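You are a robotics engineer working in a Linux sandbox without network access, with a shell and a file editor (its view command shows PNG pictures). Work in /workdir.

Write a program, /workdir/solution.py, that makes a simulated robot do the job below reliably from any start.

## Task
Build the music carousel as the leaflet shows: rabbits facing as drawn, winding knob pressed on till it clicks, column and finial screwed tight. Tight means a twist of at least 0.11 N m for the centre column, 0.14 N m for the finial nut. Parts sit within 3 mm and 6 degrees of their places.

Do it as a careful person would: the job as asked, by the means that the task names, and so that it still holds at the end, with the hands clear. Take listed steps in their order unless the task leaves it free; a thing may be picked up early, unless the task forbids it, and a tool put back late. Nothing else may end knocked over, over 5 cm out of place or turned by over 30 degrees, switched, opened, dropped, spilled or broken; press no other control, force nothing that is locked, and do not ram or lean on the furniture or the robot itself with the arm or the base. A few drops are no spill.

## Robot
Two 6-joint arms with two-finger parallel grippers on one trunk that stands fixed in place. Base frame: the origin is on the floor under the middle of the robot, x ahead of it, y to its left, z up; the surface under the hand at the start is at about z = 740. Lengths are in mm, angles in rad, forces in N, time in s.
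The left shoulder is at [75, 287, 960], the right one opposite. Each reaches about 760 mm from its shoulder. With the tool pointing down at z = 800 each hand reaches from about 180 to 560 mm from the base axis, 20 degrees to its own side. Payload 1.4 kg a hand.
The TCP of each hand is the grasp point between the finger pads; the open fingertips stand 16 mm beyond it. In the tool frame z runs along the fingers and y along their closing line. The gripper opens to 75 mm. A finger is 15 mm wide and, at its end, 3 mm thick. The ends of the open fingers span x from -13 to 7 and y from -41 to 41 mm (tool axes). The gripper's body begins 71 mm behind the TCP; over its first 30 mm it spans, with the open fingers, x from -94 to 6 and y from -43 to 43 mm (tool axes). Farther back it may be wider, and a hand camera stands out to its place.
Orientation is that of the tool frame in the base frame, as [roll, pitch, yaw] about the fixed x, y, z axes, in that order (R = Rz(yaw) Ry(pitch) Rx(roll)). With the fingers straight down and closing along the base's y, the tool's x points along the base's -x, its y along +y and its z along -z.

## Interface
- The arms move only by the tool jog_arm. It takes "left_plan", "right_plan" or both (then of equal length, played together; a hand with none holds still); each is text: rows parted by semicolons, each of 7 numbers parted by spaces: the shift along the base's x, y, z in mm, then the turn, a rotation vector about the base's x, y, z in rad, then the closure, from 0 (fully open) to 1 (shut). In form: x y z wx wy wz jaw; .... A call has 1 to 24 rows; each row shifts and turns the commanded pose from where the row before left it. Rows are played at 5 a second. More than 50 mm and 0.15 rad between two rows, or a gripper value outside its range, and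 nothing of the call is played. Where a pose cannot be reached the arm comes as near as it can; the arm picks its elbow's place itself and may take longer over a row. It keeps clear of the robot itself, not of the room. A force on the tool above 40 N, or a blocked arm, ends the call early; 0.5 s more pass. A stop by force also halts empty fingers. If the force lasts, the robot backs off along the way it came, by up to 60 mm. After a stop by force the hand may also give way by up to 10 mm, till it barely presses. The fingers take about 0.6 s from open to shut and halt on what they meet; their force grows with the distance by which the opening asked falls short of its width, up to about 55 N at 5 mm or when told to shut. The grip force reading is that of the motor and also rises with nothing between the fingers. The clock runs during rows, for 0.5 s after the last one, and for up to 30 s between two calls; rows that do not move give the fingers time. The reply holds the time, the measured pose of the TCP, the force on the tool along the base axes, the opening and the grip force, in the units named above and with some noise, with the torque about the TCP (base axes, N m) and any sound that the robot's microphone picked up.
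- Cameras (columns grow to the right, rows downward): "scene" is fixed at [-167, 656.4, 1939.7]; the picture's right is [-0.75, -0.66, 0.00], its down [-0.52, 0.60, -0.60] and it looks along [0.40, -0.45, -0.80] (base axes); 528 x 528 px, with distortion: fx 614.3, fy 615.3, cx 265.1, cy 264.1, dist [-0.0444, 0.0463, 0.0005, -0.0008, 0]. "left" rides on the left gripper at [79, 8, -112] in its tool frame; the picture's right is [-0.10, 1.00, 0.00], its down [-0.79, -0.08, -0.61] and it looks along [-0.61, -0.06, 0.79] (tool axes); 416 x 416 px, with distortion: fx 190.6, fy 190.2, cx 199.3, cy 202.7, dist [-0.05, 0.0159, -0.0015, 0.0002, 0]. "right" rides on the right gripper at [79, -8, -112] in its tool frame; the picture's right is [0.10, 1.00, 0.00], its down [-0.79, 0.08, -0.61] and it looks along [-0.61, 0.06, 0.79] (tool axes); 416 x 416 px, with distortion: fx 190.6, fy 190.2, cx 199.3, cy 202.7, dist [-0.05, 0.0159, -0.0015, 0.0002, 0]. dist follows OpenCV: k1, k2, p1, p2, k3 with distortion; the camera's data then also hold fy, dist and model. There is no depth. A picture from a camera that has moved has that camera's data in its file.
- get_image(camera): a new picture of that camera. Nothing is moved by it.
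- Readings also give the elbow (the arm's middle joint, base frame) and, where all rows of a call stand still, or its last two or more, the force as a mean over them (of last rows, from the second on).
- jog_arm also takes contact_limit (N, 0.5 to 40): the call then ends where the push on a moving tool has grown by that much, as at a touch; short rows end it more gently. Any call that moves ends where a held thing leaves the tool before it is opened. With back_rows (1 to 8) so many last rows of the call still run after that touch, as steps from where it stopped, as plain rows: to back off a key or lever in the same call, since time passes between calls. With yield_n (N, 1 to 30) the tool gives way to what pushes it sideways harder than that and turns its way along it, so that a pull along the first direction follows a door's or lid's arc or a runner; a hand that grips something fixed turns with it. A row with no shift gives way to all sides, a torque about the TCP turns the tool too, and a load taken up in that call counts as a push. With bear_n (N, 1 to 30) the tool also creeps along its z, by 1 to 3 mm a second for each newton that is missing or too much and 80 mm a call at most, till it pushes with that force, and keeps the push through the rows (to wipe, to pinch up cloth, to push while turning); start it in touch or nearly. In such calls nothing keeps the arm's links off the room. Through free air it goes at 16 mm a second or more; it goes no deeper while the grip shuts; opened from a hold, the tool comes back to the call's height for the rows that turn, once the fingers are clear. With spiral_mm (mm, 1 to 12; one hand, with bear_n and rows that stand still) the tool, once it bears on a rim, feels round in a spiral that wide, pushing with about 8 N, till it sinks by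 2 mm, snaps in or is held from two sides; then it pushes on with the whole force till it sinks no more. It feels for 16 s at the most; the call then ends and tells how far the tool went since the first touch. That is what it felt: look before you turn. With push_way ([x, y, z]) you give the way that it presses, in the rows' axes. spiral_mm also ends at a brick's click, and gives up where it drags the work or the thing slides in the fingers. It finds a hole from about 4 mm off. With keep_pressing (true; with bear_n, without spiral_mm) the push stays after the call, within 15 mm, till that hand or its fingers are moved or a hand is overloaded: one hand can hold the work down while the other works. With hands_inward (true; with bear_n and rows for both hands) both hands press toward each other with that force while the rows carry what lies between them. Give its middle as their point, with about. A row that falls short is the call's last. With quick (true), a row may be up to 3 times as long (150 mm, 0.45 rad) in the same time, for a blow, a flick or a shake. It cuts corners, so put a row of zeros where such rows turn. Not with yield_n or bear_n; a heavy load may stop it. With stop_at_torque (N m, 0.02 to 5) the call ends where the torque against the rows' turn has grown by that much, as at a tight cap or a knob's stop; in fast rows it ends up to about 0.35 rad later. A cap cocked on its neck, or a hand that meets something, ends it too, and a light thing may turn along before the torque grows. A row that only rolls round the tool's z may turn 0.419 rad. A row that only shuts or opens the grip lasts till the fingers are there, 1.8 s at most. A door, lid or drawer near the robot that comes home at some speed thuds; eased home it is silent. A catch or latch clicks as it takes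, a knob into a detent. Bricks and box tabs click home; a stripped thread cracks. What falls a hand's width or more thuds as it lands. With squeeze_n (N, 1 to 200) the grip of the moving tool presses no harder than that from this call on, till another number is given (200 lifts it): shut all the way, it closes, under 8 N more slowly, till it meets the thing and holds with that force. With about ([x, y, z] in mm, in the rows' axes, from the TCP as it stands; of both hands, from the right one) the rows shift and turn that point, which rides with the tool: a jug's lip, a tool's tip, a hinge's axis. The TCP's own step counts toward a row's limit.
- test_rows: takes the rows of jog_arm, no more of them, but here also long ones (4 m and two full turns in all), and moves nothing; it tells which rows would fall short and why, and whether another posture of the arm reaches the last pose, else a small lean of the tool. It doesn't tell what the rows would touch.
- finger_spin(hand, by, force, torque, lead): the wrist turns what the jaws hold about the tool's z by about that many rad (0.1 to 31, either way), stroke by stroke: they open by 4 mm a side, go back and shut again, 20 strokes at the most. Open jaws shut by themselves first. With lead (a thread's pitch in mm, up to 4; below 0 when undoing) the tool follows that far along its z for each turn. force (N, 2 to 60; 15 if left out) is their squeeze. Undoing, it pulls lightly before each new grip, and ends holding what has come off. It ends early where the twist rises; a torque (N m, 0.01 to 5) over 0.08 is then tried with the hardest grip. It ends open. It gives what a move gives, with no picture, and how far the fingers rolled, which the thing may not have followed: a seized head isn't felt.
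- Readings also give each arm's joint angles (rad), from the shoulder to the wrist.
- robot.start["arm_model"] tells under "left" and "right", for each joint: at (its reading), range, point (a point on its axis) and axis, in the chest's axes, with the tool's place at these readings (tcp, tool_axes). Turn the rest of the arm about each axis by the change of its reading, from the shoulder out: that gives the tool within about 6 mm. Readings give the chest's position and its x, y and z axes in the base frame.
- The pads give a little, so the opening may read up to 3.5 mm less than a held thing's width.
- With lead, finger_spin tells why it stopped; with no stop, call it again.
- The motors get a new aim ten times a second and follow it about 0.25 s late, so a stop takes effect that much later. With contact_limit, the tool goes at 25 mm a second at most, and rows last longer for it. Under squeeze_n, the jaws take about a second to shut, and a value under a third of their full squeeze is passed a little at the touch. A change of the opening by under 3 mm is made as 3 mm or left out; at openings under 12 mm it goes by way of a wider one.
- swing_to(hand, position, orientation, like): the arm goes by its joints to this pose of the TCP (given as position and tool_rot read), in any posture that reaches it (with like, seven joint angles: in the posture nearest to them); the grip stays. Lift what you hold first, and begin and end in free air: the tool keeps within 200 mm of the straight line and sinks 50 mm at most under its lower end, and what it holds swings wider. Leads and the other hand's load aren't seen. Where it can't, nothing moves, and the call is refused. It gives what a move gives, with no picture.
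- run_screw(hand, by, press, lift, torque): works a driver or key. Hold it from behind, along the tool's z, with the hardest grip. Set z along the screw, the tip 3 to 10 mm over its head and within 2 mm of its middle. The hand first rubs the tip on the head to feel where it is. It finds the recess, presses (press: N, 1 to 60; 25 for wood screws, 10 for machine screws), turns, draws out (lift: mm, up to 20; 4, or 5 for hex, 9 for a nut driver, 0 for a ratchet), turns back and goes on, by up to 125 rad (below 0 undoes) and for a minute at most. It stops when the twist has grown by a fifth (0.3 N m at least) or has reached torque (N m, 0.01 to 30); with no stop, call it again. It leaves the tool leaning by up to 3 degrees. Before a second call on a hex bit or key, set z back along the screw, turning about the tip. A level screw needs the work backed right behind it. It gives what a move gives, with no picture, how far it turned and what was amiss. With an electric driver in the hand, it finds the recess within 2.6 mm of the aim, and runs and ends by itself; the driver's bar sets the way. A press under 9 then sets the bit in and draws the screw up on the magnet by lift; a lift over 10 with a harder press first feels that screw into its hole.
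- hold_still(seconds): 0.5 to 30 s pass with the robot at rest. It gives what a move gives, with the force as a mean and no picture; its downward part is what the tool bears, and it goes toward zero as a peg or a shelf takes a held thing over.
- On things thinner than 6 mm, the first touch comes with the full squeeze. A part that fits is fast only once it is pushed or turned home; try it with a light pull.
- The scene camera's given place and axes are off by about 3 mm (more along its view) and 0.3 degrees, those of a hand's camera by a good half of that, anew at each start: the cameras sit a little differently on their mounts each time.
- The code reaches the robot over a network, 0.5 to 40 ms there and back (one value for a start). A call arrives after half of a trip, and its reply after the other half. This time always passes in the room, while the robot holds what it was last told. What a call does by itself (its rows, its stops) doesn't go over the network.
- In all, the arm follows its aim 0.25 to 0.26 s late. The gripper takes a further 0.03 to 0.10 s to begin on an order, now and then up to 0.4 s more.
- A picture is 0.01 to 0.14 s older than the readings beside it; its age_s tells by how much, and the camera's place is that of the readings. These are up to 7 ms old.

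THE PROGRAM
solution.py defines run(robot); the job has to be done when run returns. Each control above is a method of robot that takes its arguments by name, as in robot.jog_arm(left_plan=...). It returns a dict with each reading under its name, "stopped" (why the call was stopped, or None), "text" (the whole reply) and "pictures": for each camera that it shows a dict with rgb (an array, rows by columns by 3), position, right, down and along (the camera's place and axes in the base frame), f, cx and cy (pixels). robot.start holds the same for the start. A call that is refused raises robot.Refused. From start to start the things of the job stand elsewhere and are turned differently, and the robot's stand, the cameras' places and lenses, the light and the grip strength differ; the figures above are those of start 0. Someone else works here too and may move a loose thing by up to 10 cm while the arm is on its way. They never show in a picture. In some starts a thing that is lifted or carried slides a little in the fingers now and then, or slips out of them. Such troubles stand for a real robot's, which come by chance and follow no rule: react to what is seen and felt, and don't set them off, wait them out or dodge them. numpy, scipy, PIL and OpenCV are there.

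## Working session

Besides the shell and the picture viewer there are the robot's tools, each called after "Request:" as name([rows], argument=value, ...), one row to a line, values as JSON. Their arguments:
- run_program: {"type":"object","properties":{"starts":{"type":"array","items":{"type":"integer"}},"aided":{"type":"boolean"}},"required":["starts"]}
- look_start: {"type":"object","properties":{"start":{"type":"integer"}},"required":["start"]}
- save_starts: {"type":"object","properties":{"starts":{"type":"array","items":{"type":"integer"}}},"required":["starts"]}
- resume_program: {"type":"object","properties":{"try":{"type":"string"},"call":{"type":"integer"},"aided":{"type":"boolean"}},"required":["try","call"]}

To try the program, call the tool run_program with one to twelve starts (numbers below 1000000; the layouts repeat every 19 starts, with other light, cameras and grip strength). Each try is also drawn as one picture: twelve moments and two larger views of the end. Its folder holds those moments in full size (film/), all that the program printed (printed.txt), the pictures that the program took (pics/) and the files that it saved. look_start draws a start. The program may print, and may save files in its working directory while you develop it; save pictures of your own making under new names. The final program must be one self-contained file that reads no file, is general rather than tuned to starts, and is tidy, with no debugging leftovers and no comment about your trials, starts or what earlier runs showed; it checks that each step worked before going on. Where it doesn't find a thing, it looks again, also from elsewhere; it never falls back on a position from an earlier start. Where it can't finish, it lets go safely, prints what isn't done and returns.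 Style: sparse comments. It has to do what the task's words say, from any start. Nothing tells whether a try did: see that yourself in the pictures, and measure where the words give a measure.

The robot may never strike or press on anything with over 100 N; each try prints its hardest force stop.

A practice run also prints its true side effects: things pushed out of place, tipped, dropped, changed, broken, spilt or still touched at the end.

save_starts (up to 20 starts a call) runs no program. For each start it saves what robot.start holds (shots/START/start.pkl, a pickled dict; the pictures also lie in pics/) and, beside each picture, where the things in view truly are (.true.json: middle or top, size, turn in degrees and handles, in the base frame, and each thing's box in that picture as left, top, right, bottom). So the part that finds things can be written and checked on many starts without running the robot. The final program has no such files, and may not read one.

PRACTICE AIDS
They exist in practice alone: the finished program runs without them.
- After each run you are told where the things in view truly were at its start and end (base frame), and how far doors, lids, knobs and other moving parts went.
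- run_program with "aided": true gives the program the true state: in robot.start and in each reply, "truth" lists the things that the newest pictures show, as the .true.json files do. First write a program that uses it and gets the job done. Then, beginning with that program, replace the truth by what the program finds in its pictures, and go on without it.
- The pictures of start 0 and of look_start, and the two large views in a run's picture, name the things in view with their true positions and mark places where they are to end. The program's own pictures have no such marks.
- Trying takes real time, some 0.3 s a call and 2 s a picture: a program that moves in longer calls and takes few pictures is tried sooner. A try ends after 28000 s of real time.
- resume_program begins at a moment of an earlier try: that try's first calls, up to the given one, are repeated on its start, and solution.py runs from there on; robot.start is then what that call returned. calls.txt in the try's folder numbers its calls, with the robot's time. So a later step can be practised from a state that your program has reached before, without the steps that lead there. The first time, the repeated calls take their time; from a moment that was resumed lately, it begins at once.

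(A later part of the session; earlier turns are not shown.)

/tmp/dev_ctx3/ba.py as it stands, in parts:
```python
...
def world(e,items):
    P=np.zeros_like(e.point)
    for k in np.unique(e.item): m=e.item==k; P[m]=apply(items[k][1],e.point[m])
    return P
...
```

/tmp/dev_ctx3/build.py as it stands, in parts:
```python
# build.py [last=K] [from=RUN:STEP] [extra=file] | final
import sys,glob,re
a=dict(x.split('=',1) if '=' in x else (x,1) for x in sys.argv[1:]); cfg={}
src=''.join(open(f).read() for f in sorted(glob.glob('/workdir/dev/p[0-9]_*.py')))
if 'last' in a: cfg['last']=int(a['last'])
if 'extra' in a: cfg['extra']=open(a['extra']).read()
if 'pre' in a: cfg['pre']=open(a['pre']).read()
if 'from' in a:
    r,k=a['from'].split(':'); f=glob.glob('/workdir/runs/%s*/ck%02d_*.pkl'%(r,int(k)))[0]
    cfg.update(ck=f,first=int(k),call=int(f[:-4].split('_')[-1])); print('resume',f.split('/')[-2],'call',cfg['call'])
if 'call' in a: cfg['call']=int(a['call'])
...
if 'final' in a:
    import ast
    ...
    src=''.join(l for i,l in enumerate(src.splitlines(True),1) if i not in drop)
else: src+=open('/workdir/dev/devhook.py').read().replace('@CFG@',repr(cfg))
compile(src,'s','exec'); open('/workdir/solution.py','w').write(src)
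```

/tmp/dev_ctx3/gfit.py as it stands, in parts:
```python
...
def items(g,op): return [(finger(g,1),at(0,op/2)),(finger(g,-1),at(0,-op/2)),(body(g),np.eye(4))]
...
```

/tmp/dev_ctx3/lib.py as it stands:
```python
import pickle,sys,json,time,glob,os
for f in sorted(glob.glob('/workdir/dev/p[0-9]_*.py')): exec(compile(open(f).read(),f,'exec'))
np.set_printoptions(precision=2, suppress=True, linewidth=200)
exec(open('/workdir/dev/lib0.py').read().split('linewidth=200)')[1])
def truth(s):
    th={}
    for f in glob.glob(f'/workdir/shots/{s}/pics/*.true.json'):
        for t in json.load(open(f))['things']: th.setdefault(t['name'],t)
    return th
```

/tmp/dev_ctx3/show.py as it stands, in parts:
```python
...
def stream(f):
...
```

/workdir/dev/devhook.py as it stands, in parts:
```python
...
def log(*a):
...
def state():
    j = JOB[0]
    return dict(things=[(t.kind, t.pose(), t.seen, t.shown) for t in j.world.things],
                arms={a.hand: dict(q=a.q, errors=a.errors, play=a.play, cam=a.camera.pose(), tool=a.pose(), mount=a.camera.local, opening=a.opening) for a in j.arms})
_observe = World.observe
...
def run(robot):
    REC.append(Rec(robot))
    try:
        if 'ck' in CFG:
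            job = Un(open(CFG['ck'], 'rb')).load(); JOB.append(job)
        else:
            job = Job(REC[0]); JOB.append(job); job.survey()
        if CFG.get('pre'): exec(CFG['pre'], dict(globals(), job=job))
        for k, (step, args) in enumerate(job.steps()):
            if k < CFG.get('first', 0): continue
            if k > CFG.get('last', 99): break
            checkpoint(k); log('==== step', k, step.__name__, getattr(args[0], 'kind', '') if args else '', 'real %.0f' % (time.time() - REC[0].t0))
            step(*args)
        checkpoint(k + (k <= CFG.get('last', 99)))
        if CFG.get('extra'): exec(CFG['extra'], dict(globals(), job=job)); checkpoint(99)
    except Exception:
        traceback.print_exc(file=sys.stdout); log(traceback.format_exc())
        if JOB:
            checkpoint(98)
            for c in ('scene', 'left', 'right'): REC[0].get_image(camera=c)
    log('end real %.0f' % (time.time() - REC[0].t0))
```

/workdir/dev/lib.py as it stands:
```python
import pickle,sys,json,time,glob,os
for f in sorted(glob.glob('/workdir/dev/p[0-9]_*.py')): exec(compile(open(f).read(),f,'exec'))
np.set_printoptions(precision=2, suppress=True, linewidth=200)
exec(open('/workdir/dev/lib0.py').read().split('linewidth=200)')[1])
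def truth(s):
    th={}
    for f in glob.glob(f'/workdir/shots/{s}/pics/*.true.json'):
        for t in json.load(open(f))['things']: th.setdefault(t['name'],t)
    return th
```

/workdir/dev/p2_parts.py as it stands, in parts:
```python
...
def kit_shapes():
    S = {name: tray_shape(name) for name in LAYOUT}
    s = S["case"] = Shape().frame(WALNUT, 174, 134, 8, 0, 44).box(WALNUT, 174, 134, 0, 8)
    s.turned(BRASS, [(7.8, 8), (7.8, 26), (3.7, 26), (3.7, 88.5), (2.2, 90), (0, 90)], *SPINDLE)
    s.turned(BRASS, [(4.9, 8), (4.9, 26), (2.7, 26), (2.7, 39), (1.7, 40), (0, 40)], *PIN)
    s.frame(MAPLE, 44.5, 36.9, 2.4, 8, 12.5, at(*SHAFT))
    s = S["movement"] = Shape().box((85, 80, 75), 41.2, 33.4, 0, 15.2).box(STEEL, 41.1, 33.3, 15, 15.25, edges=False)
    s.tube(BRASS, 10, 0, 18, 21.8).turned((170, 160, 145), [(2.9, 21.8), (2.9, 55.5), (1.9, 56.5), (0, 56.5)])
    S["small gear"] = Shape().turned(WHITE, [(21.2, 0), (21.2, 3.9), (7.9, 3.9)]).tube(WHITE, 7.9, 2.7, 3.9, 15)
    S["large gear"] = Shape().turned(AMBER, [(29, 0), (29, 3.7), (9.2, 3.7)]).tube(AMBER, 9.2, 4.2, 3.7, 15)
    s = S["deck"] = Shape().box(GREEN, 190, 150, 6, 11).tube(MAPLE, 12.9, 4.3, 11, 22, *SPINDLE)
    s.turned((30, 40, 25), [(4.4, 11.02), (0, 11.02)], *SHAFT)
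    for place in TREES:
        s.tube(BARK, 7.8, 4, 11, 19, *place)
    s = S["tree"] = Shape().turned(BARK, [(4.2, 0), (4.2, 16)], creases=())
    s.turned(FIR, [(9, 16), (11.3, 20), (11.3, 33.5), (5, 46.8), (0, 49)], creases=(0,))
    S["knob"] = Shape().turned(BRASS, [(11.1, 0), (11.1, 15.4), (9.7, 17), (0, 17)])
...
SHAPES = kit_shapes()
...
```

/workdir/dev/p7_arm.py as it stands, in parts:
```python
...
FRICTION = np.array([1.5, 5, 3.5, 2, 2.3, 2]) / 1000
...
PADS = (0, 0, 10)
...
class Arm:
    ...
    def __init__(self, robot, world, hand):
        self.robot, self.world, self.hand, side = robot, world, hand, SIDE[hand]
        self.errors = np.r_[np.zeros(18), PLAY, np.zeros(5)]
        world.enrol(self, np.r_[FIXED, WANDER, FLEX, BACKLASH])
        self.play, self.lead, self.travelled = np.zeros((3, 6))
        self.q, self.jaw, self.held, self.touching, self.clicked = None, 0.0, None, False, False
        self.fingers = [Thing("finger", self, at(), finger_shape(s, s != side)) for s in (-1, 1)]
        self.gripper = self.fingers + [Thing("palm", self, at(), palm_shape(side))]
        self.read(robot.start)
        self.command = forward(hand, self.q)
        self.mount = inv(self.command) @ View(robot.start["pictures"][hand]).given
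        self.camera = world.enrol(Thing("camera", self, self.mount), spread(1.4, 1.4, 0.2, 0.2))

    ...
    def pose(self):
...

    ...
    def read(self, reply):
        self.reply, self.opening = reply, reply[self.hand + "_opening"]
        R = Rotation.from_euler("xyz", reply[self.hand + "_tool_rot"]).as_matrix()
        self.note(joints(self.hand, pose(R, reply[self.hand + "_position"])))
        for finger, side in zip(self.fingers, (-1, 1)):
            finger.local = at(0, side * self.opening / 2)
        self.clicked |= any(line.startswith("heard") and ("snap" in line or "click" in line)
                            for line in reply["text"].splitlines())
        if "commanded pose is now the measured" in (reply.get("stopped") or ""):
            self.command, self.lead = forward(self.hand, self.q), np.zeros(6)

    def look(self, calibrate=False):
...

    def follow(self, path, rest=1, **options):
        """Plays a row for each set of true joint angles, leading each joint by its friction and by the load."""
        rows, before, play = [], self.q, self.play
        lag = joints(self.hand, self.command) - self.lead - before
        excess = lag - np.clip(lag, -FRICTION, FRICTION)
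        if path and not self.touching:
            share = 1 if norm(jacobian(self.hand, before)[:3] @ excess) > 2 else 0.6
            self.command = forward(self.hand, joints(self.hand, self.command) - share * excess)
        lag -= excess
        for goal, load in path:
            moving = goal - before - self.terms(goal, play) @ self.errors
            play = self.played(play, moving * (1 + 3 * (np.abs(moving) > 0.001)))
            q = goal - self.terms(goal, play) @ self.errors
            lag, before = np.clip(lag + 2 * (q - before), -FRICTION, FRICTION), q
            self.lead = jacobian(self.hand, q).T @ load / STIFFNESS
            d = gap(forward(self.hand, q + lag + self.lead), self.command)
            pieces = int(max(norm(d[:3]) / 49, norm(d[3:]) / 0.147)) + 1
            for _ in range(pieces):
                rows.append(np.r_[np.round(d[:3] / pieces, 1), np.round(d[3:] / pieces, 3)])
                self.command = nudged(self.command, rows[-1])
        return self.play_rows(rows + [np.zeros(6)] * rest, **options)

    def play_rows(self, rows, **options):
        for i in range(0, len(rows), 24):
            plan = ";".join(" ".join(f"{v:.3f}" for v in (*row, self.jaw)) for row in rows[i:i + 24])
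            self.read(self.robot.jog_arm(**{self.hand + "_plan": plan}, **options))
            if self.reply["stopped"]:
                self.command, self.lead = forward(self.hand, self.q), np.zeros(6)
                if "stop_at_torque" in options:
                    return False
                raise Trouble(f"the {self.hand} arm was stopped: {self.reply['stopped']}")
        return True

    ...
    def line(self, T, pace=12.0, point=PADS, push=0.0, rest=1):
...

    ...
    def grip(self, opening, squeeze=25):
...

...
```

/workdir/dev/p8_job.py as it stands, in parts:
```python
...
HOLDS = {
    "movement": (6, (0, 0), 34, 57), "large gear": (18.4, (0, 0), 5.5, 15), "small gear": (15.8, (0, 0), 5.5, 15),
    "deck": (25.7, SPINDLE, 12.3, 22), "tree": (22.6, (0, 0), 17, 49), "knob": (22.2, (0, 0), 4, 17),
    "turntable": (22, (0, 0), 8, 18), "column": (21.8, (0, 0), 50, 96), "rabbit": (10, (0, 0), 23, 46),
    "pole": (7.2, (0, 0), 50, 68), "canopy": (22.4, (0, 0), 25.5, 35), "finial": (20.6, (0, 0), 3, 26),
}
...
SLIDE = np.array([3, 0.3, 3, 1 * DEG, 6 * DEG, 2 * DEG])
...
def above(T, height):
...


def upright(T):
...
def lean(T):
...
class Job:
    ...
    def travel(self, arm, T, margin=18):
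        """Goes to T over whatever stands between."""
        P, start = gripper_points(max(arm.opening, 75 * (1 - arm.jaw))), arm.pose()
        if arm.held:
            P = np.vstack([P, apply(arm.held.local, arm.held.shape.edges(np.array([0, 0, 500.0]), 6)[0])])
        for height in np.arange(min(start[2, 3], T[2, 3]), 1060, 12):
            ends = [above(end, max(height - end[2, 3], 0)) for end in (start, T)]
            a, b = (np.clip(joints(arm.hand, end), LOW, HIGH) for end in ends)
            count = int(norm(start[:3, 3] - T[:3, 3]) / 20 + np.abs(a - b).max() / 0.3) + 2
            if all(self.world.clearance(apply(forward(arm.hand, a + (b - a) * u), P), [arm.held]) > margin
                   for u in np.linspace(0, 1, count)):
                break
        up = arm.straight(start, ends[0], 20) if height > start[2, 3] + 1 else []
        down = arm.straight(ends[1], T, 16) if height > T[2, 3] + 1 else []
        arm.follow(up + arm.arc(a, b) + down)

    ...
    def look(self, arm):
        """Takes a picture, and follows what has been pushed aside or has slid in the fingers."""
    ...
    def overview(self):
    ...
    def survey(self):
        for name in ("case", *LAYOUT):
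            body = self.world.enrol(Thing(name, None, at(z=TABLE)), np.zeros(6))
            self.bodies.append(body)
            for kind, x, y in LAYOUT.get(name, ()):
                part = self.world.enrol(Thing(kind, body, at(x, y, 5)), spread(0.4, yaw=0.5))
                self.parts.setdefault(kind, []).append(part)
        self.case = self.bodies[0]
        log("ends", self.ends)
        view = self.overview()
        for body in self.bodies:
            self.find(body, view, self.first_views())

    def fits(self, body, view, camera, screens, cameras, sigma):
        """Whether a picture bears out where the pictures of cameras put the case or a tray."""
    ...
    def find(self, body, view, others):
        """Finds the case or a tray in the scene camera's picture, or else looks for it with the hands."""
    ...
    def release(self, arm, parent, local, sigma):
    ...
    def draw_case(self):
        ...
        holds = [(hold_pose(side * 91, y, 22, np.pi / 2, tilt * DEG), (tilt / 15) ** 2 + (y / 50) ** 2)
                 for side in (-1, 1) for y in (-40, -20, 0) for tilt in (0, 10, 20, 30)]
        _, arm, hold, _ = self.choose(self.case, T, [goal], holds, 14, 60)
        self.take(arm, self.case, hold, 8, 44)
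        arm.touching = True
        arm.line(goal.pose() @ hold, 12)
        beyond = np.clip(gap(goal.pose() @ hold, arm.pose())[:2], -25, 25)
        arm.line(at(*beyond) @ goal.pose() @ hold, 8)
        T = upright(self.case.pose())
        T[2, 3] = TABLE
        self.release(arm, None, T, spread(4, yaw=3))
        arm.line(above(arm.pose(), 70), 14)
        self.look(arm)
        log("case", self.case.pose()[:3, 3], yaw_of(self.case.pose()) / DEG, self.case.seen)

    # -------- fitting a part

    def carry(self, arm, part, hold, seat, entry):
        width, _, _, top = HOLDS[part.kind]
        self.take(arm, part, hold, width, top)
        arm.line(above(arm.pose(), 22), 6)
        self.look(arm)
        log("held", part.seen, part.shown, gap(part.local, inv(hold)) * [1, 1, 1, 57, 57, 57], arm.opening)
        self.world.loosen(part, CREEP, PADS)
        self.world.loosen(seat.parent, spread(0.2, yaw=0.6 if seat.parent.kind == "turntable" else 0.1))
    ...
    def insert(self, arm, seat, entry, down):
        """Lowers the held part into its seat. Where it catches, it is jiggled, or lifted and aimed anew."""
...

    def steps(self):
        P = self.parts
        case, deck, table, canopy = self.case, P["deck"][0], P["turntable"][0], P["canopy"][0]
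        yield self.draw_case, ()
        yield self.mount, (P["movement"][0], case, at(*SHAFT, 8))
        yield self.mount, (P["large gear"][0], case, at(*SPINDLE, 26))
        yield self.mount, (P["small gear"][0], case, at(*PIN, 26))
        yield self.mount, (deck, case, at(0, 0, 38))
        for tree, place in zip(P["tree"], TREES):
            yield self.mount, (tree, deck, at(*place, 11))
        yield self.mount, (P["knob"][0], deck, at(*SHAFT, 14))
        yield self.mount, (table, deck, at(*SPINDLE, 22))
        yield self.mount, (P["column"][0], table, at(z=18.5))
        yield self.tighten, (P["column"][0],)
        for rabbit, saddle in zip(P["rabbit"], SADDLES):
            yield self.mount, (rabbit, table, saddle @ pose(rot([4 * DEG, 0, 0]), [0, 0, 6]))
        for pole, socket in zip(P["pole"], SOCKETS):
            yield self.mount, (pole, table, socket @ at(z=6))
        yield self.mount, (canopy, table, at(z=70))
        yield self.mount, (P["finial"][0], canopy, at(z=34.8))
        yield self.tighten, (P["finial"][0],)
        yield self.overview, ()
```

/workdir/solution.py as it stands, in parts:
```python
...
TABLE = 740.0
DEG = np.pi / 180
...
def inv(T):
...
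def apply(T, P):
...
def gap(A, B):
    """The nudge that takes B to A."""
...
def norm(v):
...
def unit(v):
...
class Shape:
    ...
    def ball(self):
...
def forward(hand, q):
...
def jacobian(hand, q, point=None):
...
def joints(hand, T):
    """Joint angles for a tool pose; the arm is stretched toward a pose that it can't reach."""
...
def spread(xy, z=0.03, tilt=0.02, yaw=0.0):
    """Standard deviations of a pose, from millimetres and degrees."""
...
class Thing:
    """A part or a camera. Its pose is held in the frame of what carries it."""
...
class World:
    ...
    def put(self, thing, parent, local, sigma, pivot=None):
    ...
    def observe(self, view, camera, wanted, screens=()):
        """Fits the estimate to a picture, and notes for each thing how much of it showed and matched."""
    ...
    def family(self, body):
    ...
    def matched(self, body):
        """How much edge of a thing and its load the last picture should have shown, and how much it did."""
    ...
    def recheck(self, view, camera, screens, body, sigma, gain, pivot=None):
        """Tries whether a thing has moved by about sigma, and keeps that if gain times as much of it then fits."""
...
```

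```bash
cd /workdir
dev/L 023_start12 | awk '/step 10/{f=1} f' | grep -v "stays\|align\|>>" | cut -c1-150 | grep -v "^ \|^Trace" | head -90
```

```text
[280 380s] ==== step 10 tighten column real 520
[289 396s] stroke 0 20.8 [-0.46  0.63 21.26] 0.5
[291 402s] turned 1.59 True [0.06, 0.02, 0.07] [ 0.7  -0.08 -0.66]
[300 416s] stroke 1 20.6 [-0.43  0.59 21.44] 0.57
[302 422s] turned 1.59 True [-0.05, -0.18, 0.01] [ 1.24 -0.1   0.54]
[309 434s] stroke 2 20.6 [-0.4   0.6  21.05] 0.57
[311 441s] turned 1.59 True [0.0, -0.01, 0.03] [ 0.36 -1.56 -0.56]
[322 456s] stroke 3 20.8 [-0.35  0.54 20.48] 0.57
[324 463s] turned 1.59 True [0.05, -0.04, 0.0] [ 0.21  1.   -0.83]
[331 474s] stroke 4 20.6 [-0.35  0.54 20.16] 0.55
[333 481s] turned 1.59 True [-0.06, -0.13, 0.07] [ 0.49 -0.35 -0.66]
[342 494s] stroke 5 20.6 [-0.35  0.52 19.51] 0.58
[343 499s] turned 0.91 False [-0.06, -0.04, -0.17] [ 0.17  1.3  -2.16]
[347 503s] twist 0.13 30 29.9
[352 508s] twist 0.26 36 30.9
[356 512s] tight [-0.36  0.49 19.48] 0.52
[356 512s] ==== step 11 mount rabbit real 764
[356 512s] choose rabbit 4.7 ('right', 'tilt', np.float64(-13.999999999999986), [array([-0.41,  0.69,  1.79,  0.57,  0.22, -1.98]), array([ 0.18,  0.6
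[359 523s] seen rabbit 0.85 99.82 0.79
[365 532s] grip 9.2 10 [ 1.39  0.08 -0.85 -0.    0.01  0.  ]
[367 534s] held 0.86 83.69 [ 0.81 -0.04 -1.13  0.16 -0.38 -0.33] 9.2
[370 542s] held 0.86 74.62 [ 0.55  0.21 -1.35 -0.12 -0.83 -0.46] 9.2
[383 558s] entered [ 1.52 -0.34  4.27] level 7
[384 562s] jiggled [ 0.78 -1.15  0.57]
[385 562s] down [-0.22  0.45  0.67] 0.88
[389 567s] placed rabbit [-0.15  0.53  1.26 -0.44  0.75  0.69] 0.84 71.91 0.53
[389 567s] ==== step 12 mount rabbit real 848
[389 567s] choose rabbit 3.05 ('right', 'tilt', np.float64(20.999999999999993), [array([-0.65,  0.82,  1.46,  0.63,  0.29,  0.88]), array([-0.16,  0.3
[392 578s] seen rabbit 0.81 121.33 0.66
[398 586s] grip 9.4 10 [-0.08  0.02 -1.25 -0.    0.    0.01]
[400 588s] held 0.59 113.39 [ 0.19 -0.17 -1.13  0.15  0.04 -0.4 ] 9.4
[402 594s] held 0.38 108.17 [-0.13 -0.29 -0.97  0.23 -0.77 -0.79] 9.4
[410 604s] entered [ 2.38 -1.1   4.44] level 7
[411 608s] jiggled [ 2.39 -1.21  4.09]
[412 608s]   moved rabbit 36.19 51.26 114.2 [ 6.58  0.11  1.76 -0.16 10.13  0.39]
[412 608s] down [-2.06  1.34  0.38] 0.45
[416 613s] placed rabbit [-0.59  0.13  1.3  -0.27 -0.15  3.05] 0.63 124.29 0.47
[416 613s] ==== step 13 mount rabbit real 921
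[416 613s] choose rabbit 4.01 ('right', 'tilt', np.float64(20.999999999999993), [array([-0.76,  0.98,  1.16,  0.75,  0.27,  0.78]), array([-0.16,  0.7
[418 619s] seen rabbit 0.81 121.19 0.75
[423 626s] grip 9.4 10 [ 0.99 -0.11  1.34  0.   -0.01 -0.  ]
[425 628s] held 0.39 108.22 [ 0.88 -0.52  1.2   0.38 -0.42 -1.07] 9.4
[428 638s]   moved rabbit 36.36 54.15 96.06 [-5.71  0.33  2.11 -0.81 -6.15  1.18]
[428 638s] held 0.56 96.06 [-4.81 -0.09  3.19 -0.56 -6.26  0.52] 9.4
[439 653s] entered [ 1.72 -0.65  1.56] level 7
[440 653s] down [ 0.77 -0.33  1.74] 0.44
[444 658s]   moved rabbit 16.1 54.08 123.61 [ 2.16  0.63  8.78 -2.15 -8.91  3.87]
[444 658s] placed rabbit [ 2.17  0.74  8.66 -2.76 -8.91  2.94] 0.44 123.61 0.39
[444 658s] Traceback (most recent call last):
<run_path>.Trouble: the rabbit isn't down in its seat
[447 658s] end real 991
```

```bash
cd /workdir; python dev/tr.py 023_start12 rabbit 400-445 | awk '$5>790 || $6>790' | cut -c1-130 | tail -24; python dev/show.py 023_start12 2.2 3 1 412 416 425 428 440 444
```

```text
[412, 416, 425, 428, 440, 444]
```

View /workdir/v/a.png

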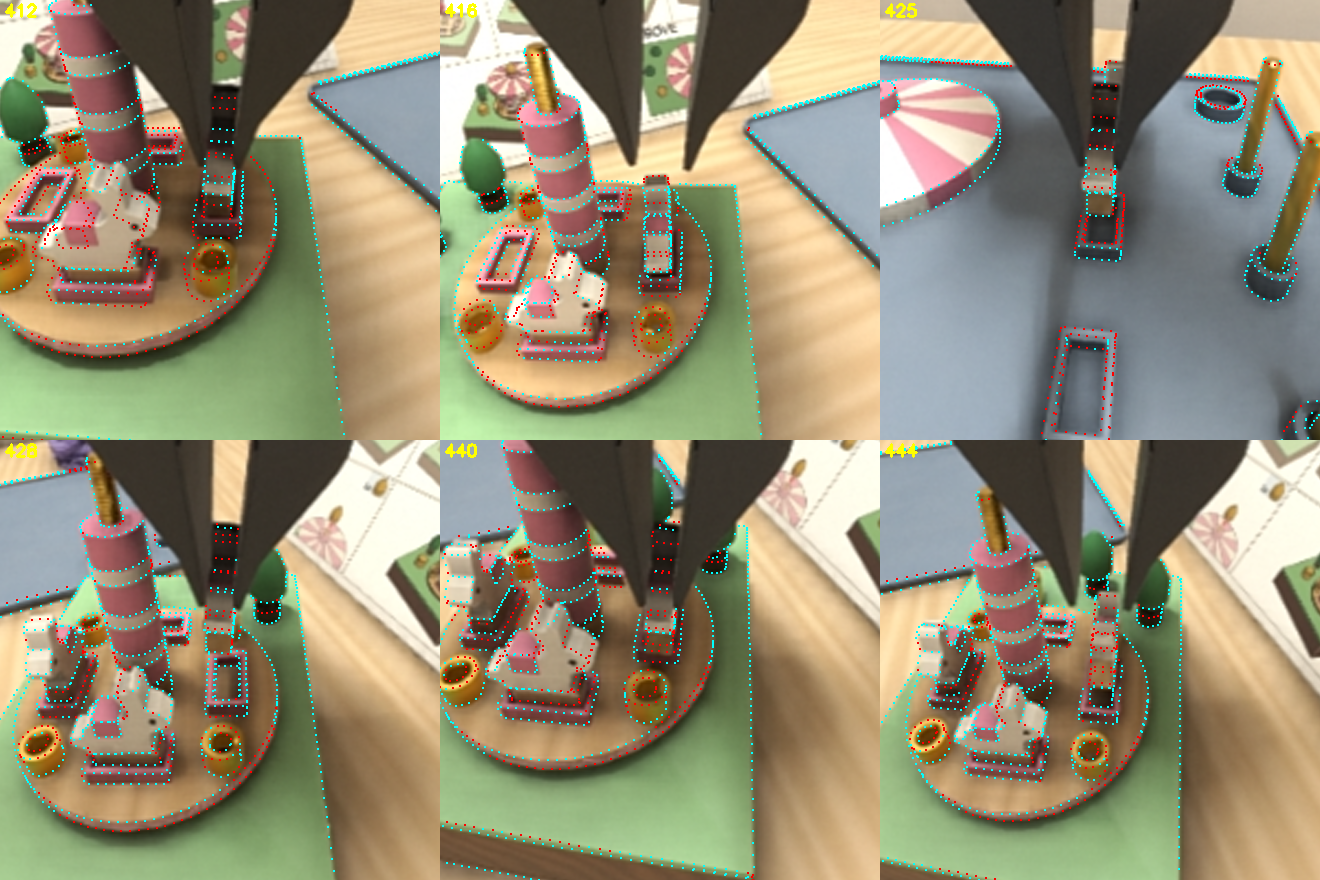

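```bash
cd /workdir; python - <<'E'
import re
p='dev/p7_arm.py'; s=open(p).read()
s=s.replace('''        lag = joints(self.hand, self.command) - self.lead - before
        excess = lag - np.clip(lag, -FRICTION, FRICTION)
        if path and not self.touching:
            share = 1 if norm(jacobian(self.hand, before)[:3] @ excess) > 2 else 0.6
            self.command = forward(self.hand, joints(self.hand, self.command) - share * excess)
        lag -= excess
''','''        lag = joints(self.hand, self.command) - self.lead - self.bias - before
        excess = lag - np.clip(lag, -FRICTION, FRICTION)
        if path and not self.touching:
            self.trim(excess)
        lag -= excess
''')
s=s.replace("d = gap(forward(self.hand, q + lag + self.lead), self.command)","d = gap(forward(self.hand, q + lag + self.lead + self.bias), self.command)")
s=s.replace('''    def follow(self, path''','''    def trim(self, excess):
        """Learns by how much the joints trail their command, unless the tool is held up by something."""
        miss = jacobian(self.hand, self.q)[:3] @ excess
        if -unit(miss) @ self.reply[self.hand + "_contact_force"] > 3:
            self.bias = np.clip(self.bias + 0.2 * excess, -2 * FRICTION, 2 * FRICTION)
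        else:
            self.bias = self.bias + (1 if norm(miss) > 2 else 0.6) * excess

    def follow(self, path''')
s=s.replace("self.play, self.lead, self.travelled = np.zeros((3, 6))","self.play, self.lead, self.bias, self.travelled = np.zeros((4, 6))")
s=s.replace('''        if "commanded pose is now the measured" in (reply.get("stopped") or ""):
            self.command, self.lead = forward(self.hand, self.q), np.zeros(6)
''','''        if reply.get("stopped"):
            self.command, self.lead, self.bias = forward(self.hand, self.q), np.zeros(6), np.zeros(6)
''')
s=s.replace('''                self.command, self.lead = forward(self.hand, self.q), np.zeros(6)
                if "stop_at''','''                if "stop_at''')
open(p,'w').write(s)
p='dev/p2_parts.py'; s=open(p).read()
s=s.replace("[(21.2, 0), (21.2, 3.9), (7.9, 3.9)]","[(21.5, 0), (21.5, 3.9), (7.9, 3.9)]")
open(p,'w').write(s)
p='dev/p8_job.py'; s=open(p).read()
s=s.replace('''        if arm.held:
            self.world.recheck(*sight, arm.held, SLIDE, 1.35, PADS)
''','''        if arm.held:
            self.world.recheck(*sight, arm.held, SLIDE, 99, PADS)
''')
s=s.replace('''    def steps(self):''','''    # -------- putting things right

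    def back_off(self, arm):
        """Lifts a hand away. What it still holds goes back to where it came from."""
        arm.touching, part = False, arm.held
        if part is self.case:
            self.set_down_case(arm)
        elif part and arm.opening > HOLDS[part.kind][0] - 3:
            home = Thing("seat", *part.home)
            arm.line(above(arm.pose(), 15), 5)
            self.travel(arm, above(home.pose() @ inv(part.local), 32))
            self.look(arm)
            try:
                self.insert(arm, home, 12, 3)
            finally:
                self.release(arm, home.parent, home.local, spread(2, 1, 2, 4))
        elif part:
            arm.held = None
            self.world.put(part, None, part.pose(), np.zeros(6))
        elif arm.jaw == 1:
            arm.grip(arm.opening + 10)
        if arm.pose()[2, 3] < 900:
            arm.line(above(arm.pose(), 50), 9)

    def recover(self):
        """Frees the hands and finds the case and the trays anew."""
        for arm in self.arms:
            self.back_off(arm)
        view = self.overview()
        for body in self.bodies:
            self.world.observe(view, self.scene, self.world.family(body))
            shown, seen = self.world.matched(body)
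            log("check", body.kind, shown, seen)
            if seen < 0.5 * shown + 10:
                self.find(body, view, [])

    def attempt(self, step, *args):
        for left in (3, 2, 1, 0):
            try:
                return step(*args)
            except Trouble as trouble:
                log("TROUBLE", trouble)
                if not left:
                    raise
                self.recover()

    def steps(self):''')
s=s.replace('''        T = upright(self.case.pose())
        T[2, 3] = TABLE
        self.release(arm, None, T, spread(4, yaw=3))
        arm.line(above(arm.pose(), 70), 14)
''','''        self.set_down_case(arm)
        arm.line(above(arm.pose(), 70), 14)
''')
s=s.replace('''    # -------- fitting a part
''','''    def set_down_case(self, arm):
        T = upright(self.case.pose())
        T[2, 3] = TABLE
        self.release(arm, None, T, spread(4, yaw=3))

    # -------- fitting a part
''')
s=s.replace('''                self.parts.setdefault(kind, []).append(part)
''','''                part.home = body, part.local
                self.parts.setdefault(kind, []).append(part)
''')
open(p,'w').write(s)
p='dev/devhook.py'; s=open(p).read()
s=s.replace("            step(*args)\n","            job.attempt(step, *args)\n")
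s=s.replace("traceback.print_exc(file=sys.stdout); log","print(traceback.format_exc().splitlines()[-1]); log")
s=s.replace("opening=a.opening)","opening=a.opening, held=j.world.things.index(a.held) if a.held else None)")
open(p,'w').write(s)
E
cat > dev/sl.py <<'E'
# sl.py RUN... : true in-hand movement of held parts, and things that jumped
__name__='x'
exec(open('/workdir/dev/show.py').read())
for d in sorted(sum((glob.glob('/workdir/runs/%s*'%r) for r in sys.argv[1:]),[])):
    obs={o[0]:o for o in stream(d+'/obs.pkl')}; first={}; last=None; print('==',d.split('/')[-1])
    for c in stream(d+'/calls.pkl'):
        if c[0] not in obs or not c[3].get('truth') or obs[c[0]][1]=='scene': continue
        tr=c[3]['truth']; tr=tr['things'] if isinstance(tr,dict) else tr
        st=obs[c[0]][4]; a=st['arms'][obs[c[0]][1]]
        if a['held'] is None: first={}; continue
        offs={}
        for i,(k,T,s,sh) in enumerate(st['things']):
            m=apply(T,SHAPES[k].ball[0]); C=[t for t in tr if k.split()[-1] in t['name'] and (k.split()[0] in t['name'])]
            if C:
                t=min(C,key=lambda t:norm(m-t['centre']))
                if norm(m-t['centre'])<25: offs[i]=(np.array(t['centre'])-m,t,sh*s,T)
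        h=a['held']; others=[v for i,v in offs.items() if i!=h and v[2]>15]
        if h in offs and others:
            e=(offs[h][0]-np.median([v[0] for v in others],0))@a['tool'][:3,:3]; t=offs[h][1]
            rec=np.r_[e,(t.get('tilt') or 0)-lean(offs[h][3])/DEG]
            ref=first.setdefault(h,rec)
            if (norm(rec[:3]-ref[:3])>2.6 or abs(rec[3])>4 or norm(rec[:3])>4.5) and (last is None or last[0]!=h or norm(rec-last[1])>2):
                print(c[0],st['things'][h][0],'true-est in tool',e.round(1),'tilt',t.get('tilt'),'est %.0f'%(lean(offs[h][3])/DEG),'seen %.2f'%st['things'][h][2]); last=(h,rec)
E
python dev/build.py; grep -n "def table_ends" solution.py
```

```text
724:def table_ends(cameras):
```

Request:
run_program(starts=[1,3,5,7,8,12,2,4], aided=true)

```text
start 1: the program ran to its end; ended at 1416 s after 907 calls; force stops 0; side effects: none; picture: runs/024_start1/film.png
truly, at the start (base frame, mm): music box case middle [525.0, 95.0, 785.0], turned -83.0 degrees; clockwork movement middle [399.0, 280.0, 773.0], turned -89.0 degrees; small gear middle [402.0, 355.0, 752.0], turned -89.0 degrees; large gear middle [405.0, 440.0, 752.0], turned -89.0 degrees; carousel deck middle [560.0, 449.0, 756.0], turned -89.0 degrees; carousel turntable middle [590.0, -180.0, 754.0], turned -90.0 degrees; little tree middle [524.0, 288.0, 769.0], turned -89.0 degrees; little tree middle [594.0, 289.0, 769.0], turned -89.0 degrees; wooden rabbit middle [470.0, -150.0, 768.0], turned -90.0 degrees; brass pole middle [405.0, -150.0, 779.0], turned -90.0 degrees; wooden rabbit middle [470.0, -215.0, 768.0], turned -90.0 degrees; brass pole middle [405.0, -205.0, 779.0], turned -90.0 degrees; wooden rabbit middle [470.0, -280.0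, 768.0], turned -90.0 degrees; brass pole middle [405.0, -260.0, 779.0], turned -90.0 degrees; wooden rabbit middle [470.0, -345.0, 768.0], turned -90.0 degrees; brass pole middle [405.0, -315.0, 779.0], turned -90.0 degrees
truly, at the end (base frame, mm): music box case middle [356.0, 1.0, 785.0], turned -78.0 degrees; carousel deck middle [356.0, 0.0, 789.0], turned -78.0 degrees; carousel turntable middle [360.0, -19.0, 809.0], turned -77.0 degrees; little tree middle [358.0, 76.0, 813.0], turned -108.0 degrees; little tree middle [399.0, 62.0, 813.0], turned -137.0 degrees; wooden rabbit middle [367.0, -54.0, 829.0], turned 13.0 degrees; brass pole middle [240.0, -60.0, 744.0], turned -3.0 degrees; striped canopy middle [361.0, -19.0, 887.0], turned -88.0 degrees; winding knob middle [317.0, 51.0, 801.0], turned -168.0 degrees; centre column middle [360.0, -19.0, 867.0], turned -49.0 degrees; finial nut middle [360.0, -19.0, 918.0], turned -117.0 degrees; right carousel tray middle [515.0, -265.0, 748.0], turned -90.0 degrees

start 3: the program ran to its end; ended at 1273 s after 790 calls; force stops 0; side effects: none; picture: runs/024_start3/film.png
truly, at the start (base frame, mm): music box case middle [525.0, 40.0, 785.0], turned -94.0 degrees; clockwork movement middle [381.0, 210.0, 773.0], turned -83.0 degrees; small gear middle [377.0, 285.0, 752.0], turned -83.0 degrees; large gear middle [372.0, 370.0, 752.0], turned -83.0 degrees; carousel deck middle [525.0, 394.0, 756.0], turned -83.0 degrees; carousel turntable middle [590.0, -230.0, 754.0], turned -90.0 degrees; little tree middle [505.0, 230.0, 769.0], turned -83.0 degrees; little tree middle [574.0, 238.0, 769.0], turned -83.0 degrees; wooden rabbit middle [470.0, -200.0, 768.0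], turned -90.0 degrees; brass pole middle [405.0, -200.0, 779.0], turned -90.0 degrees; brass pole middle [405.0, -255.0, 779.0], turned -90.0 degrees; wooden rabbit middle [470.0, -330.0, 768.0], turned -90.0 degrees; brass pole middle [405.0, -310.0, 779.0], turned -90.0 degrees; wooden rabbit middle [470.0, -395.0, 768.0], turned -90.0 degrees; brass pole middle [405.0, -365.0, 779.0], turned -90.0 degrees; striped canopy middle [590.0, -375.0, 762.0], turned -90.0 degrees
truly, at the end (base frame, mm): music box case middle [351.0, -13.0, 785.0], turned -86.0 degrees; carousel deck middle [350.0, -13.0, 789.0], turned -86.0 degrees; carousel turntable middle [352.0, -33.0, 809.0], turned -78.0 degrees; little tree middle [363.0, 62.0, 813.0], turned -116.0 degrees; little tree middle [401.0, 42.0, 813.0], turned -117.0 degrees; brass pole middle [310.0, -7.0, 840.0], turned -34.0 degrees; brass pole middle [325.0, -75.0, 840.0], turned -33.0 degrees; striped canopy middle [352.0, -33.0, 887.0], turned -85.0 degrees; winding knob middle [319.0, 43.0, 801.0], turned -145.0 degrees; centre column middle [352.0, -33.0, 867.0], turned -12.0 degrees; finial nut middle [352.0, -33.0, 918.0], turned 32.0 degrees; right carousel tray middle [515.0, -315.0, 748.0], turned -90.0 degrees

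start 5: the program ran to its end; ended at 1090 s after 694 calls; force stops 0; side effects: none; picture: runs/024_start5/film.png
truly, at the start (base frame, mm): music box case middle [560.0, 14.0, 785.0], turned -103.0 degrees; clockwork movement middle [387.0, 236.0, 773.0], turned -93.0 degrees; small gear middle [397.0, 311.0, 752.0], turned -93.0 degrees; large gear middle [407.0, 395.0, 752.0], turned -93.0 degrees; carousel deck middle [562.0, 391.0, 756.0], turned -93.0 degrees; carousel turntable middle [582.0, -225.0, 754.0], turned -89.0 degrees; little tree middle [512.0, 233.0, 769.0], turned -93.0 degrees; little tree middle [582.0, 229.0, 769.0], turned -93.0 degrees; wooden rabbit middle [462.0, -196.0, 768.0], turned -89.0 degrees; brass pole middle [397.0, -197.0, 779.0], turned -89.0 degrees; wooden rabbit middle [463.0, -261.0, 768.0], turned -89.0 degrees; brass pole middle [397.0, -252.0, 779.0], turned -89.0 degrees; wooden rabbit middle [463.0, -326.0, 768.0], turned -89.0 degrees; brass pole middle [398.0, -307.0, 779.0], turned -89.0 degrees; wooden rabbit middle [464.0, -391.0, 768.0], turned -89.0 degrees; brass pole middle [399.0, -362.0, 779.0], turned -89.0 degrees
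truly, at the end (base frame, mm): music box case middle [359.0, -17.0, 785.0], turned -106.0 degrees; carousel deck middle [358.0, -17.0, 789.0], turned -106.0 degrees; carousel turntable middle [353.0, -37.0, 809.0], turned -106.0 degrees; little tree middle [396.0, 49.0, 813.0], turned -106.0 degrees; little tree middle [426.0, 17.0, 813.0], turned -138.0 degrees; brass pole middle [377.0, -80.0, 840.0], turned -30.0 degrees; wooden rabbit middle [343.0, -71.0, 829.0], turned -16.0 degrees; brass pole middle [311.0, -60.0, 840.0], turned -2.0 degrees; striped canopy middle [353.0, -37.0, 887.0], turned -106.0 degrees; centre column middle [353.0, -37.0, 867.0], turned -15.0 degrees; finial nut middle [493.0, -441.0, 758.0], turned -85.0 degrees; right carousel tray middle [508.0, -311.0, 748.0], turned -89.0 degrees
<run_path>.Trouble: the finial isn't between the fingers

start 7: the program ran to its end; ended at 905 s after 584 calls; force stops 0; side effects: none; picture: runs/024_start7/film.png
truly, at the start (base frame, mm): music box case middle [552.0, 13.0, 785.0], turned -80.0 degrees; clockwork movement middle [402.0, 236.0, 773.0], turned -92.0 degrees; small gear middle [409.0, 310.0, 752.0], turned -92.0 degrees; large gear middle [417.0, 395.0, 752.0], turned -92.0 degrees; carousel deck middle [573.0, 395.0, 756.0], turned -92.0 degrees; carousel turntable middle [587.0, -221.0, 754.0], turned -88.0 degrees; little tree middle [527.0, 236.0, 769.0], turned -92.0 degrees; little tree middle [597.0, 234.0, 769.0], turned -92.0 degrees; wooden rabbit middle [465.0, -196.0, 768.0], turned -88.0 degrees; brass pole middle [401.0, -199.0, 779.0], turned -88.0 degrees; wooden rabbit middle [468.0, -261.0, 768.0], turned -88.0 degrees; brass pole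 middle [403.0, -254.0, 779.0], turned -88.0 degrees; wooden rabbit middle [471.0, -326.0, 768.0], turned -88.0 degrees; brass pole middle [405.0, -309.0, 779.0], turned -88.0 degrees; wooden rabbit middle [473.0, -391.0, 768.0], turned -88.0 degrees; brass pole middle [407.0, -364.0, 779.0], turned -88.0 degrees
truly, at the end (base frame, mm): music box case middle [355.0, 2.0, 785.0], turned -76.0 degrees; carousel deck middle [354.0, 2.0, 789.0], turned -76.0 degrees; carousel turntable middle [360.0, -18.0, 809.0], turned -74.0 degrees; little tree middle [353.0, 78.0, 813.0], turned -135.0 degrees; little tree middle [394.0, 66.0, 813.0], turned -135.0 degrees; wooden rabbit middle [325.0, -27.0, 829.0], turned -74.0 degrees; brass pole middle [405.0, -42.0, 840.0], turned -63.0 degrees; wooden rabbit middle [369.0, -52.0, 829.0], turned 15.0 degrees; brass pole middle [385.0, 24.0, 840.0], turned -63.0 degrees; wooden rabbit middle [394.0, -8.0, 829.0], turned 106.0 degrees; brass pole middle [317.0, 6.0, 840.0], turned -32.0 degrees; wooden rabbit middle [351.0, 17.0, 829.0], turned -165.0 degrees; brass pole middle [368.0, -140.0, 744.0], turned -69.0 degrees; striped canopy middle [593.0, -366.0, 762.0], turned -88.0 degrees; winding knob middle [313.0, 50.0, 801.0], turned -167.0 degrees; centre column middle [359.0, -18.0, 867.0], turned -17.0 degrees
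<run_path>.Trouble: the pole isn't where it was

start 8: the program ran to its end; ended at 1273 s after 802 calls; force stops 0; side effects: none; picture: runs/024_start8/film.png
truly, at the start (base frame, mm): music box case middle [448.0, -321.0, 785.0], turned -74.0 degrees; clockwork movement middle [343.0, -99.0, 773.0], turned -89.0 degrees; small gear middle [346.0, -24.0, 752.0], turned -89.0 degrees; large gear middle [349.0, 62.0, 752.0], turned -89.0 degrees; carousel deck middle [504.0, 70.0, 756.0], turned -89.0 degrees; carousel turntable middle [533.0, -554.0, 754.0], turned -88.0 degrees; little tree middle [467.0, -91.0, 769.0], turned -89.0 degrees; little tree middle [537.0, -89.0, 769.0], turned -89.0 degrees; wooden rabbit middle [412.0, -528.0, 768.0], turned -88.0 degrees; brass pole middle [347.0, -530.0, 779.0], turned -88.0 degrees; wooden rabbit middle [414.0, -593.0, 768.0], turned -88.0 degrees; brass pole middle [349.0, -585.0, 779.0], turned -88.0 degrees; wooden rabbit middle [416.0, -658.0, 768.0], turned -88.0 degrees; brass pole middle [350.0, -640.0, 779.0], turned -88.0 degrees; wooden rabbit middle [418.0, -722.0, 768.0], turned -88.0 degrees; brass pole middle [352.0, -695.0, 779.0], turned -88.0 degrees
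truly, at the end (base frame, mm): music box case middle [448.0, -322.0, 785.0], turned -75.0 degrees; carousel deck middle [448.0, -322.0, 789.0], turned -75.0 degrees; carousel turntable middle [453.0, -341.0, 809.0], turned -75.0 degrees; little tree middle [446.0, -246.0, 813.0], turned -105.0 degrees; wooden rabbit middle [418.0, -350.0, 829.0], turned -75.0 degrees; wooden rabbit middle [462.0, -376.0, 829.0], turned 14.0 degrees; brass pole middle [429.0, -383.0, 840.0], turned -64.0 degrees; striped canopy middle [453.0, -341.0, 887.0], turned -75.0 degrees; winding knob middle [406.0, -273.0, 801.0], turned -15.0 degrees; finial nut middle [415.0, -730.0, 765.0], turned -104.0 degrees; right carousel tray middle [460.0, -641.0, 748.0], turned -89.0 degrees; daisy t-shirt middle [532.0, 287.0, 784.0], its own corners (two of the hem, then the upper outer ends) [[540.0, 193.0, 743.0], [514.0, 297.0, 742.0], [661.0, 206.0, 752.0], [473.0, 218.0, 741.0]], the middle of its top edge [564.0, 397.0, 745.0], 12% lying open; left carousel tray middle [445.0, 19.0, 747.0], turned -89.0 degrees
<run_path>.Trouble: the finial doesn't go in

start 12: the program ran to its end; ended at 1280 s after 798 calls; force stops 0; side effects: none; picture: runs/024_start12/film.png
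truly, at the start (base frame, mm): music box case middle [466.0, -312.0, 785.0], turned -110.0 degrees; clockwork movement middle [338.0, -96.0, 773.0], turned -90.0 degrees; small gear middle [343.0, -21.0, 752.0], turned -90.0 degrees; large gear middle [348.0, 64.0, 752.0], turned -90.0 degrees; carousel deck middle [503.0, 70.0, 756.0], turned -90.0 degrees; carousel turntable middle [544.0, -570.0, 754.0], turned -90.0 degrees; little tree middle [463.0, -90.0, 769.0], turned -90.0 degrees; little tree middle [533.0, -90.0, 769.0], turned -90.0 degrees; wooden rabbit middle [424.0, -540.0, 768.0], turned -90.0 degrees; brass pole middle [359.0, -540.0, 779.0], turned -90.0 degrees; wooden rabbit middle [424.0, -605.0, 768.0], turned -90.0 degrees; brass pole middle [359.0, -595.0, 779.0], turned -90.0 degrees; wooden rabbit middle [424.0, -670.0, 768.0], turned -90.0 degrees; brass pole middle [359.0, -650.0, 779.0], turned -90.0 degrees; wooden rabbit middle [424.0, -735.0, 768.0], turned -90.0 degrees; brass pole middle [359.0, -705.0, 779.0], turned -90.0 degrees
truly, at the end (base frame, mm): music box case middle [466.0, -313.0, 785.0], turned -111.0 degrees; carousel deck middle [466.0, -313.0, 789.0], turned -111.0 degrees; carousel turntable middle [459.0, -332.0, 809.0], turned -109.0 degrees; brass pole middle [480.0, -376.0, 840.0], turned -61.0 degrees; wooden rabbit middle [447.0, -366.0, 829.0], turned -19.0 degrees; brass pole middle [414.0, -353.0, 840.0], turned -33.0 degrees; striped canopy middle [459.0, -332.0, 887.0], turned -109.0 degrees; finial nut middle [427.0, -762.0, 761.0], turned -79.0 degrees; right carousel tray middle [470.0, -655.0, 748.0], turned -90.0 degrees; daisy t-shirt middle [532.0, 287.0, 784.0], its own corners (two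 of the hem, then the upper outer ends) [[540.0, 193.0, 743.0], [514.0, 297.0, 742.0], [661.0, 206.0, 752.0], [473.0, 218.0, 741.0]], the middle of its top edge [564.0, 397.0, 745.0], 12% lying open; left carousel tray middle [443.0, 20.0, 747.0], turned -90.0 degrees
<run_path>.Trouble: the finial doesn't go in

start 2: the program ran to its end; ended at 1326 s after 626 calls; force stops 1, the hardest at 56 N; side effects: mc pole1 is still touched; picture: runs/024_start2/film.png
truly, at the start (base frame, mm): music box case middle [530.0, 33.0, 785.0], turned -91.0 degrees; clockwork movement middle [356.0, 254.0, 773.0], turned -103.0 degrees; small gear middle [378.0, 326.0, 752.0], turned -103.0 degrees; large gear middle [402.0, 408.0, 752.0], turned -103.0 degrees; carousel deck middle [554.0, 377.0, 756.0], turned -103.0 degrees; carousel turntable middle [596.0, -237.0, 754.0], turned -92.0 degrees; little tree middle [479.0, 231.0, 769.0], turned -103.0 degrees; little tree middle [547.0, 215.0, 769.0], turned -103.0 degrees; wooden rabbit middle [477.0, -203.0, 768.0], turned -92.0 degrees; brass pole middle [412.0, -201.0, 779.0], turned -92.0 degrees; wooden rabbit middle [475.0, -268.0, 768.0], turned -92.0 degrees; brass pole middle [410.0, -256.0, 779.0], turned -92.0 degrees; wooden rabbit middle [473.0, -333.0, 768.0], turned -92.0 degrees; brass pole middle [409.0, -311.0, 779.0], turned -92.0 degrees; wooden rabbit middle [471.0, -398.0, 768.0], turned -92.0 degrees; brass pole middle [407.0, -366.0, 779.0], turned -92.0 degrees
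truly, at the end (base frame, mm): music box case middle [494.0, -73.0, 790.0], turned -61.0 degrees; carousel deck middle [494.0, -72.0, 794.0], turned -61.0 degrees; carousel turntable middle [504.0, -89.0, 815.0], turned -34.0 degrees; little tree middle [517.0, 3.0, 815.0], turned -95.0 degrees; wooden rabbit middle [437.0, -286.0, 762.0], turned -94.0 degrees; brass pole middle [432.0, -200.0, 779.0], turned -97.0 degrees; wooden rabbit middle [489.0, -268.0, 768.0], turned -94.0 degrees; brass pole middle [419.0, -253.0, 779.0], turned -94.0 degrees; wooden rabbit middle [485.0, -333.0, 768.0], turned -94.0 degrees; brass pole middle [418.0, -312.0, 779.0], turned -98.0 degrees; wooden rabbit middle [480.0, -397.0, 768.0], turned -94.0 degrees; brass pole middle [417.0, -364.0, 779.0], turned -94.0 degrees; striped canopy middle [601.0, -385.0, 762.0], turned -94.0 degrees; centre column middle [504.0, -87.0, 873.0], turned -2.0 degrees; finial nut middle [507.0, -449.0, 758.0], turned -94.0 degrees; right carousel tray middle [531.0, -321.0, 748.0], turned -94.0 degrees
<run_path>.Trouble: the right arm was stopped: stopped in row 9 (right hand): the force on the tool passed its limit at 56 N (the readings are from after the stop); the commanded pose is now the measured one

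start 4: the program ran to its end; ended at 757 s after 444 calls; force stops 0; side effects: mc pole2 is still touched; picture: runs/024_start4/film.png
truly, at the start (base frame, mm): music box case middle [552.0, 11.0, 785.0], turned -93.0 degrees; clockwork movement middle [384.0, 208.0, 773.0], turned -97.0 degrees; small gear middle [397.0, 281.0, 752.0], turned -97.0 degrees; large gear middle [413.0, 365.0, 752.0], turned -97.0 degrees; carousel deck middle [567.0, 352.0, 756.0], turned -97.0 degrees; carousel turntable middle [587.0, -229.0, 754.0], turned -88.0 degrees; little tree middle [508.0, 198.0, 769.0], turned -97.0 degrees; little tree middle [578.0, 189.0, 769.0], turned -97.0 degrees; wooden rabbit middle [466.0, -204.0, 768.0], turned -88.0 degrees; brass pole middle [401.0, -207.0, 779.0], turned -88.0 degrees; wooden rabbit middle [468.0, -269.0, 768.0], turned -88.0 degrees; brass pole middle [403.0, -262.0, 779.0], turned -88.0 degrees; wooden rabbit middle [471.0, -334.0, 768.0], turned -88.0 degrees; brass pole middle [405.0, -317.0, 779.0], turned -88.0 degrees; wooden rabbit middle [474.0, -399.0, 768.0], turned -88.0 degrees; brass pole middle [408.0, -372.0, 779.0], turned -88.0 degrees
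truly, at the end (base frame, mm): music box case middle [462.0, 16.0, 785.0], turned -141.0 degrees; carousel deck middle [462.0, 17.0, 789.0], turned -141.0 degrees; carousel turntable middle [446.0, 4.0, 809.0], turned -78.0 degrees; little tree middle [535.0, 55.0, 817.0], turned -177.0 degrees; little tree middle [551.0, 25.0, 801.0], turned 129.0 degrees; brass pole middle [389.0, -244.0, 779.0], turned -87.0 degrees; brass pole middle [384.0, -299.0, 779.0], turned -91.0 degrees; wooden rabbit middle [449.0, -372.0, 768.0], turned -91.0 degrees; wooden rabbit middle [448.0, -437.0, 768.0], turned -91.0 degrees; brass pole middle [381.0, -409.0, 779.0], turned -92.0 degrees; striped canopy middle [568.0, -419.0, 762.0], turned -91.0 degrees; winding knob middle [489.0, 75.0, 801.0], turned 129.0 degrees; centre column middle [446.0, 4.0, 867.0], turned -81.0 degrees; finial nut middle [477.0, -488.0, 758.0], turned -91.0 degrees; right carousel tray middle [494.0, -359.0, 748.0], turned -91.0 degrees; daisy t-shirt middle [582.0, 637.0, 784.0], its own corners (two of the hem, then the upper outer ends) [[590.0, 543.0, 743.0], [564.0, 647.0, 742.0], [711.0, 556.0, 752.0], [523.0, 568.0, 741.0]], the middle of its top edge [614.0, 747.0, 745.0], 12% lying open
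<run_path>.Trouble: the right arm was stopped: stopped in row 5 (right hand): the arm was blocked (hand on something outside); the commanded pose is now the measured one
```

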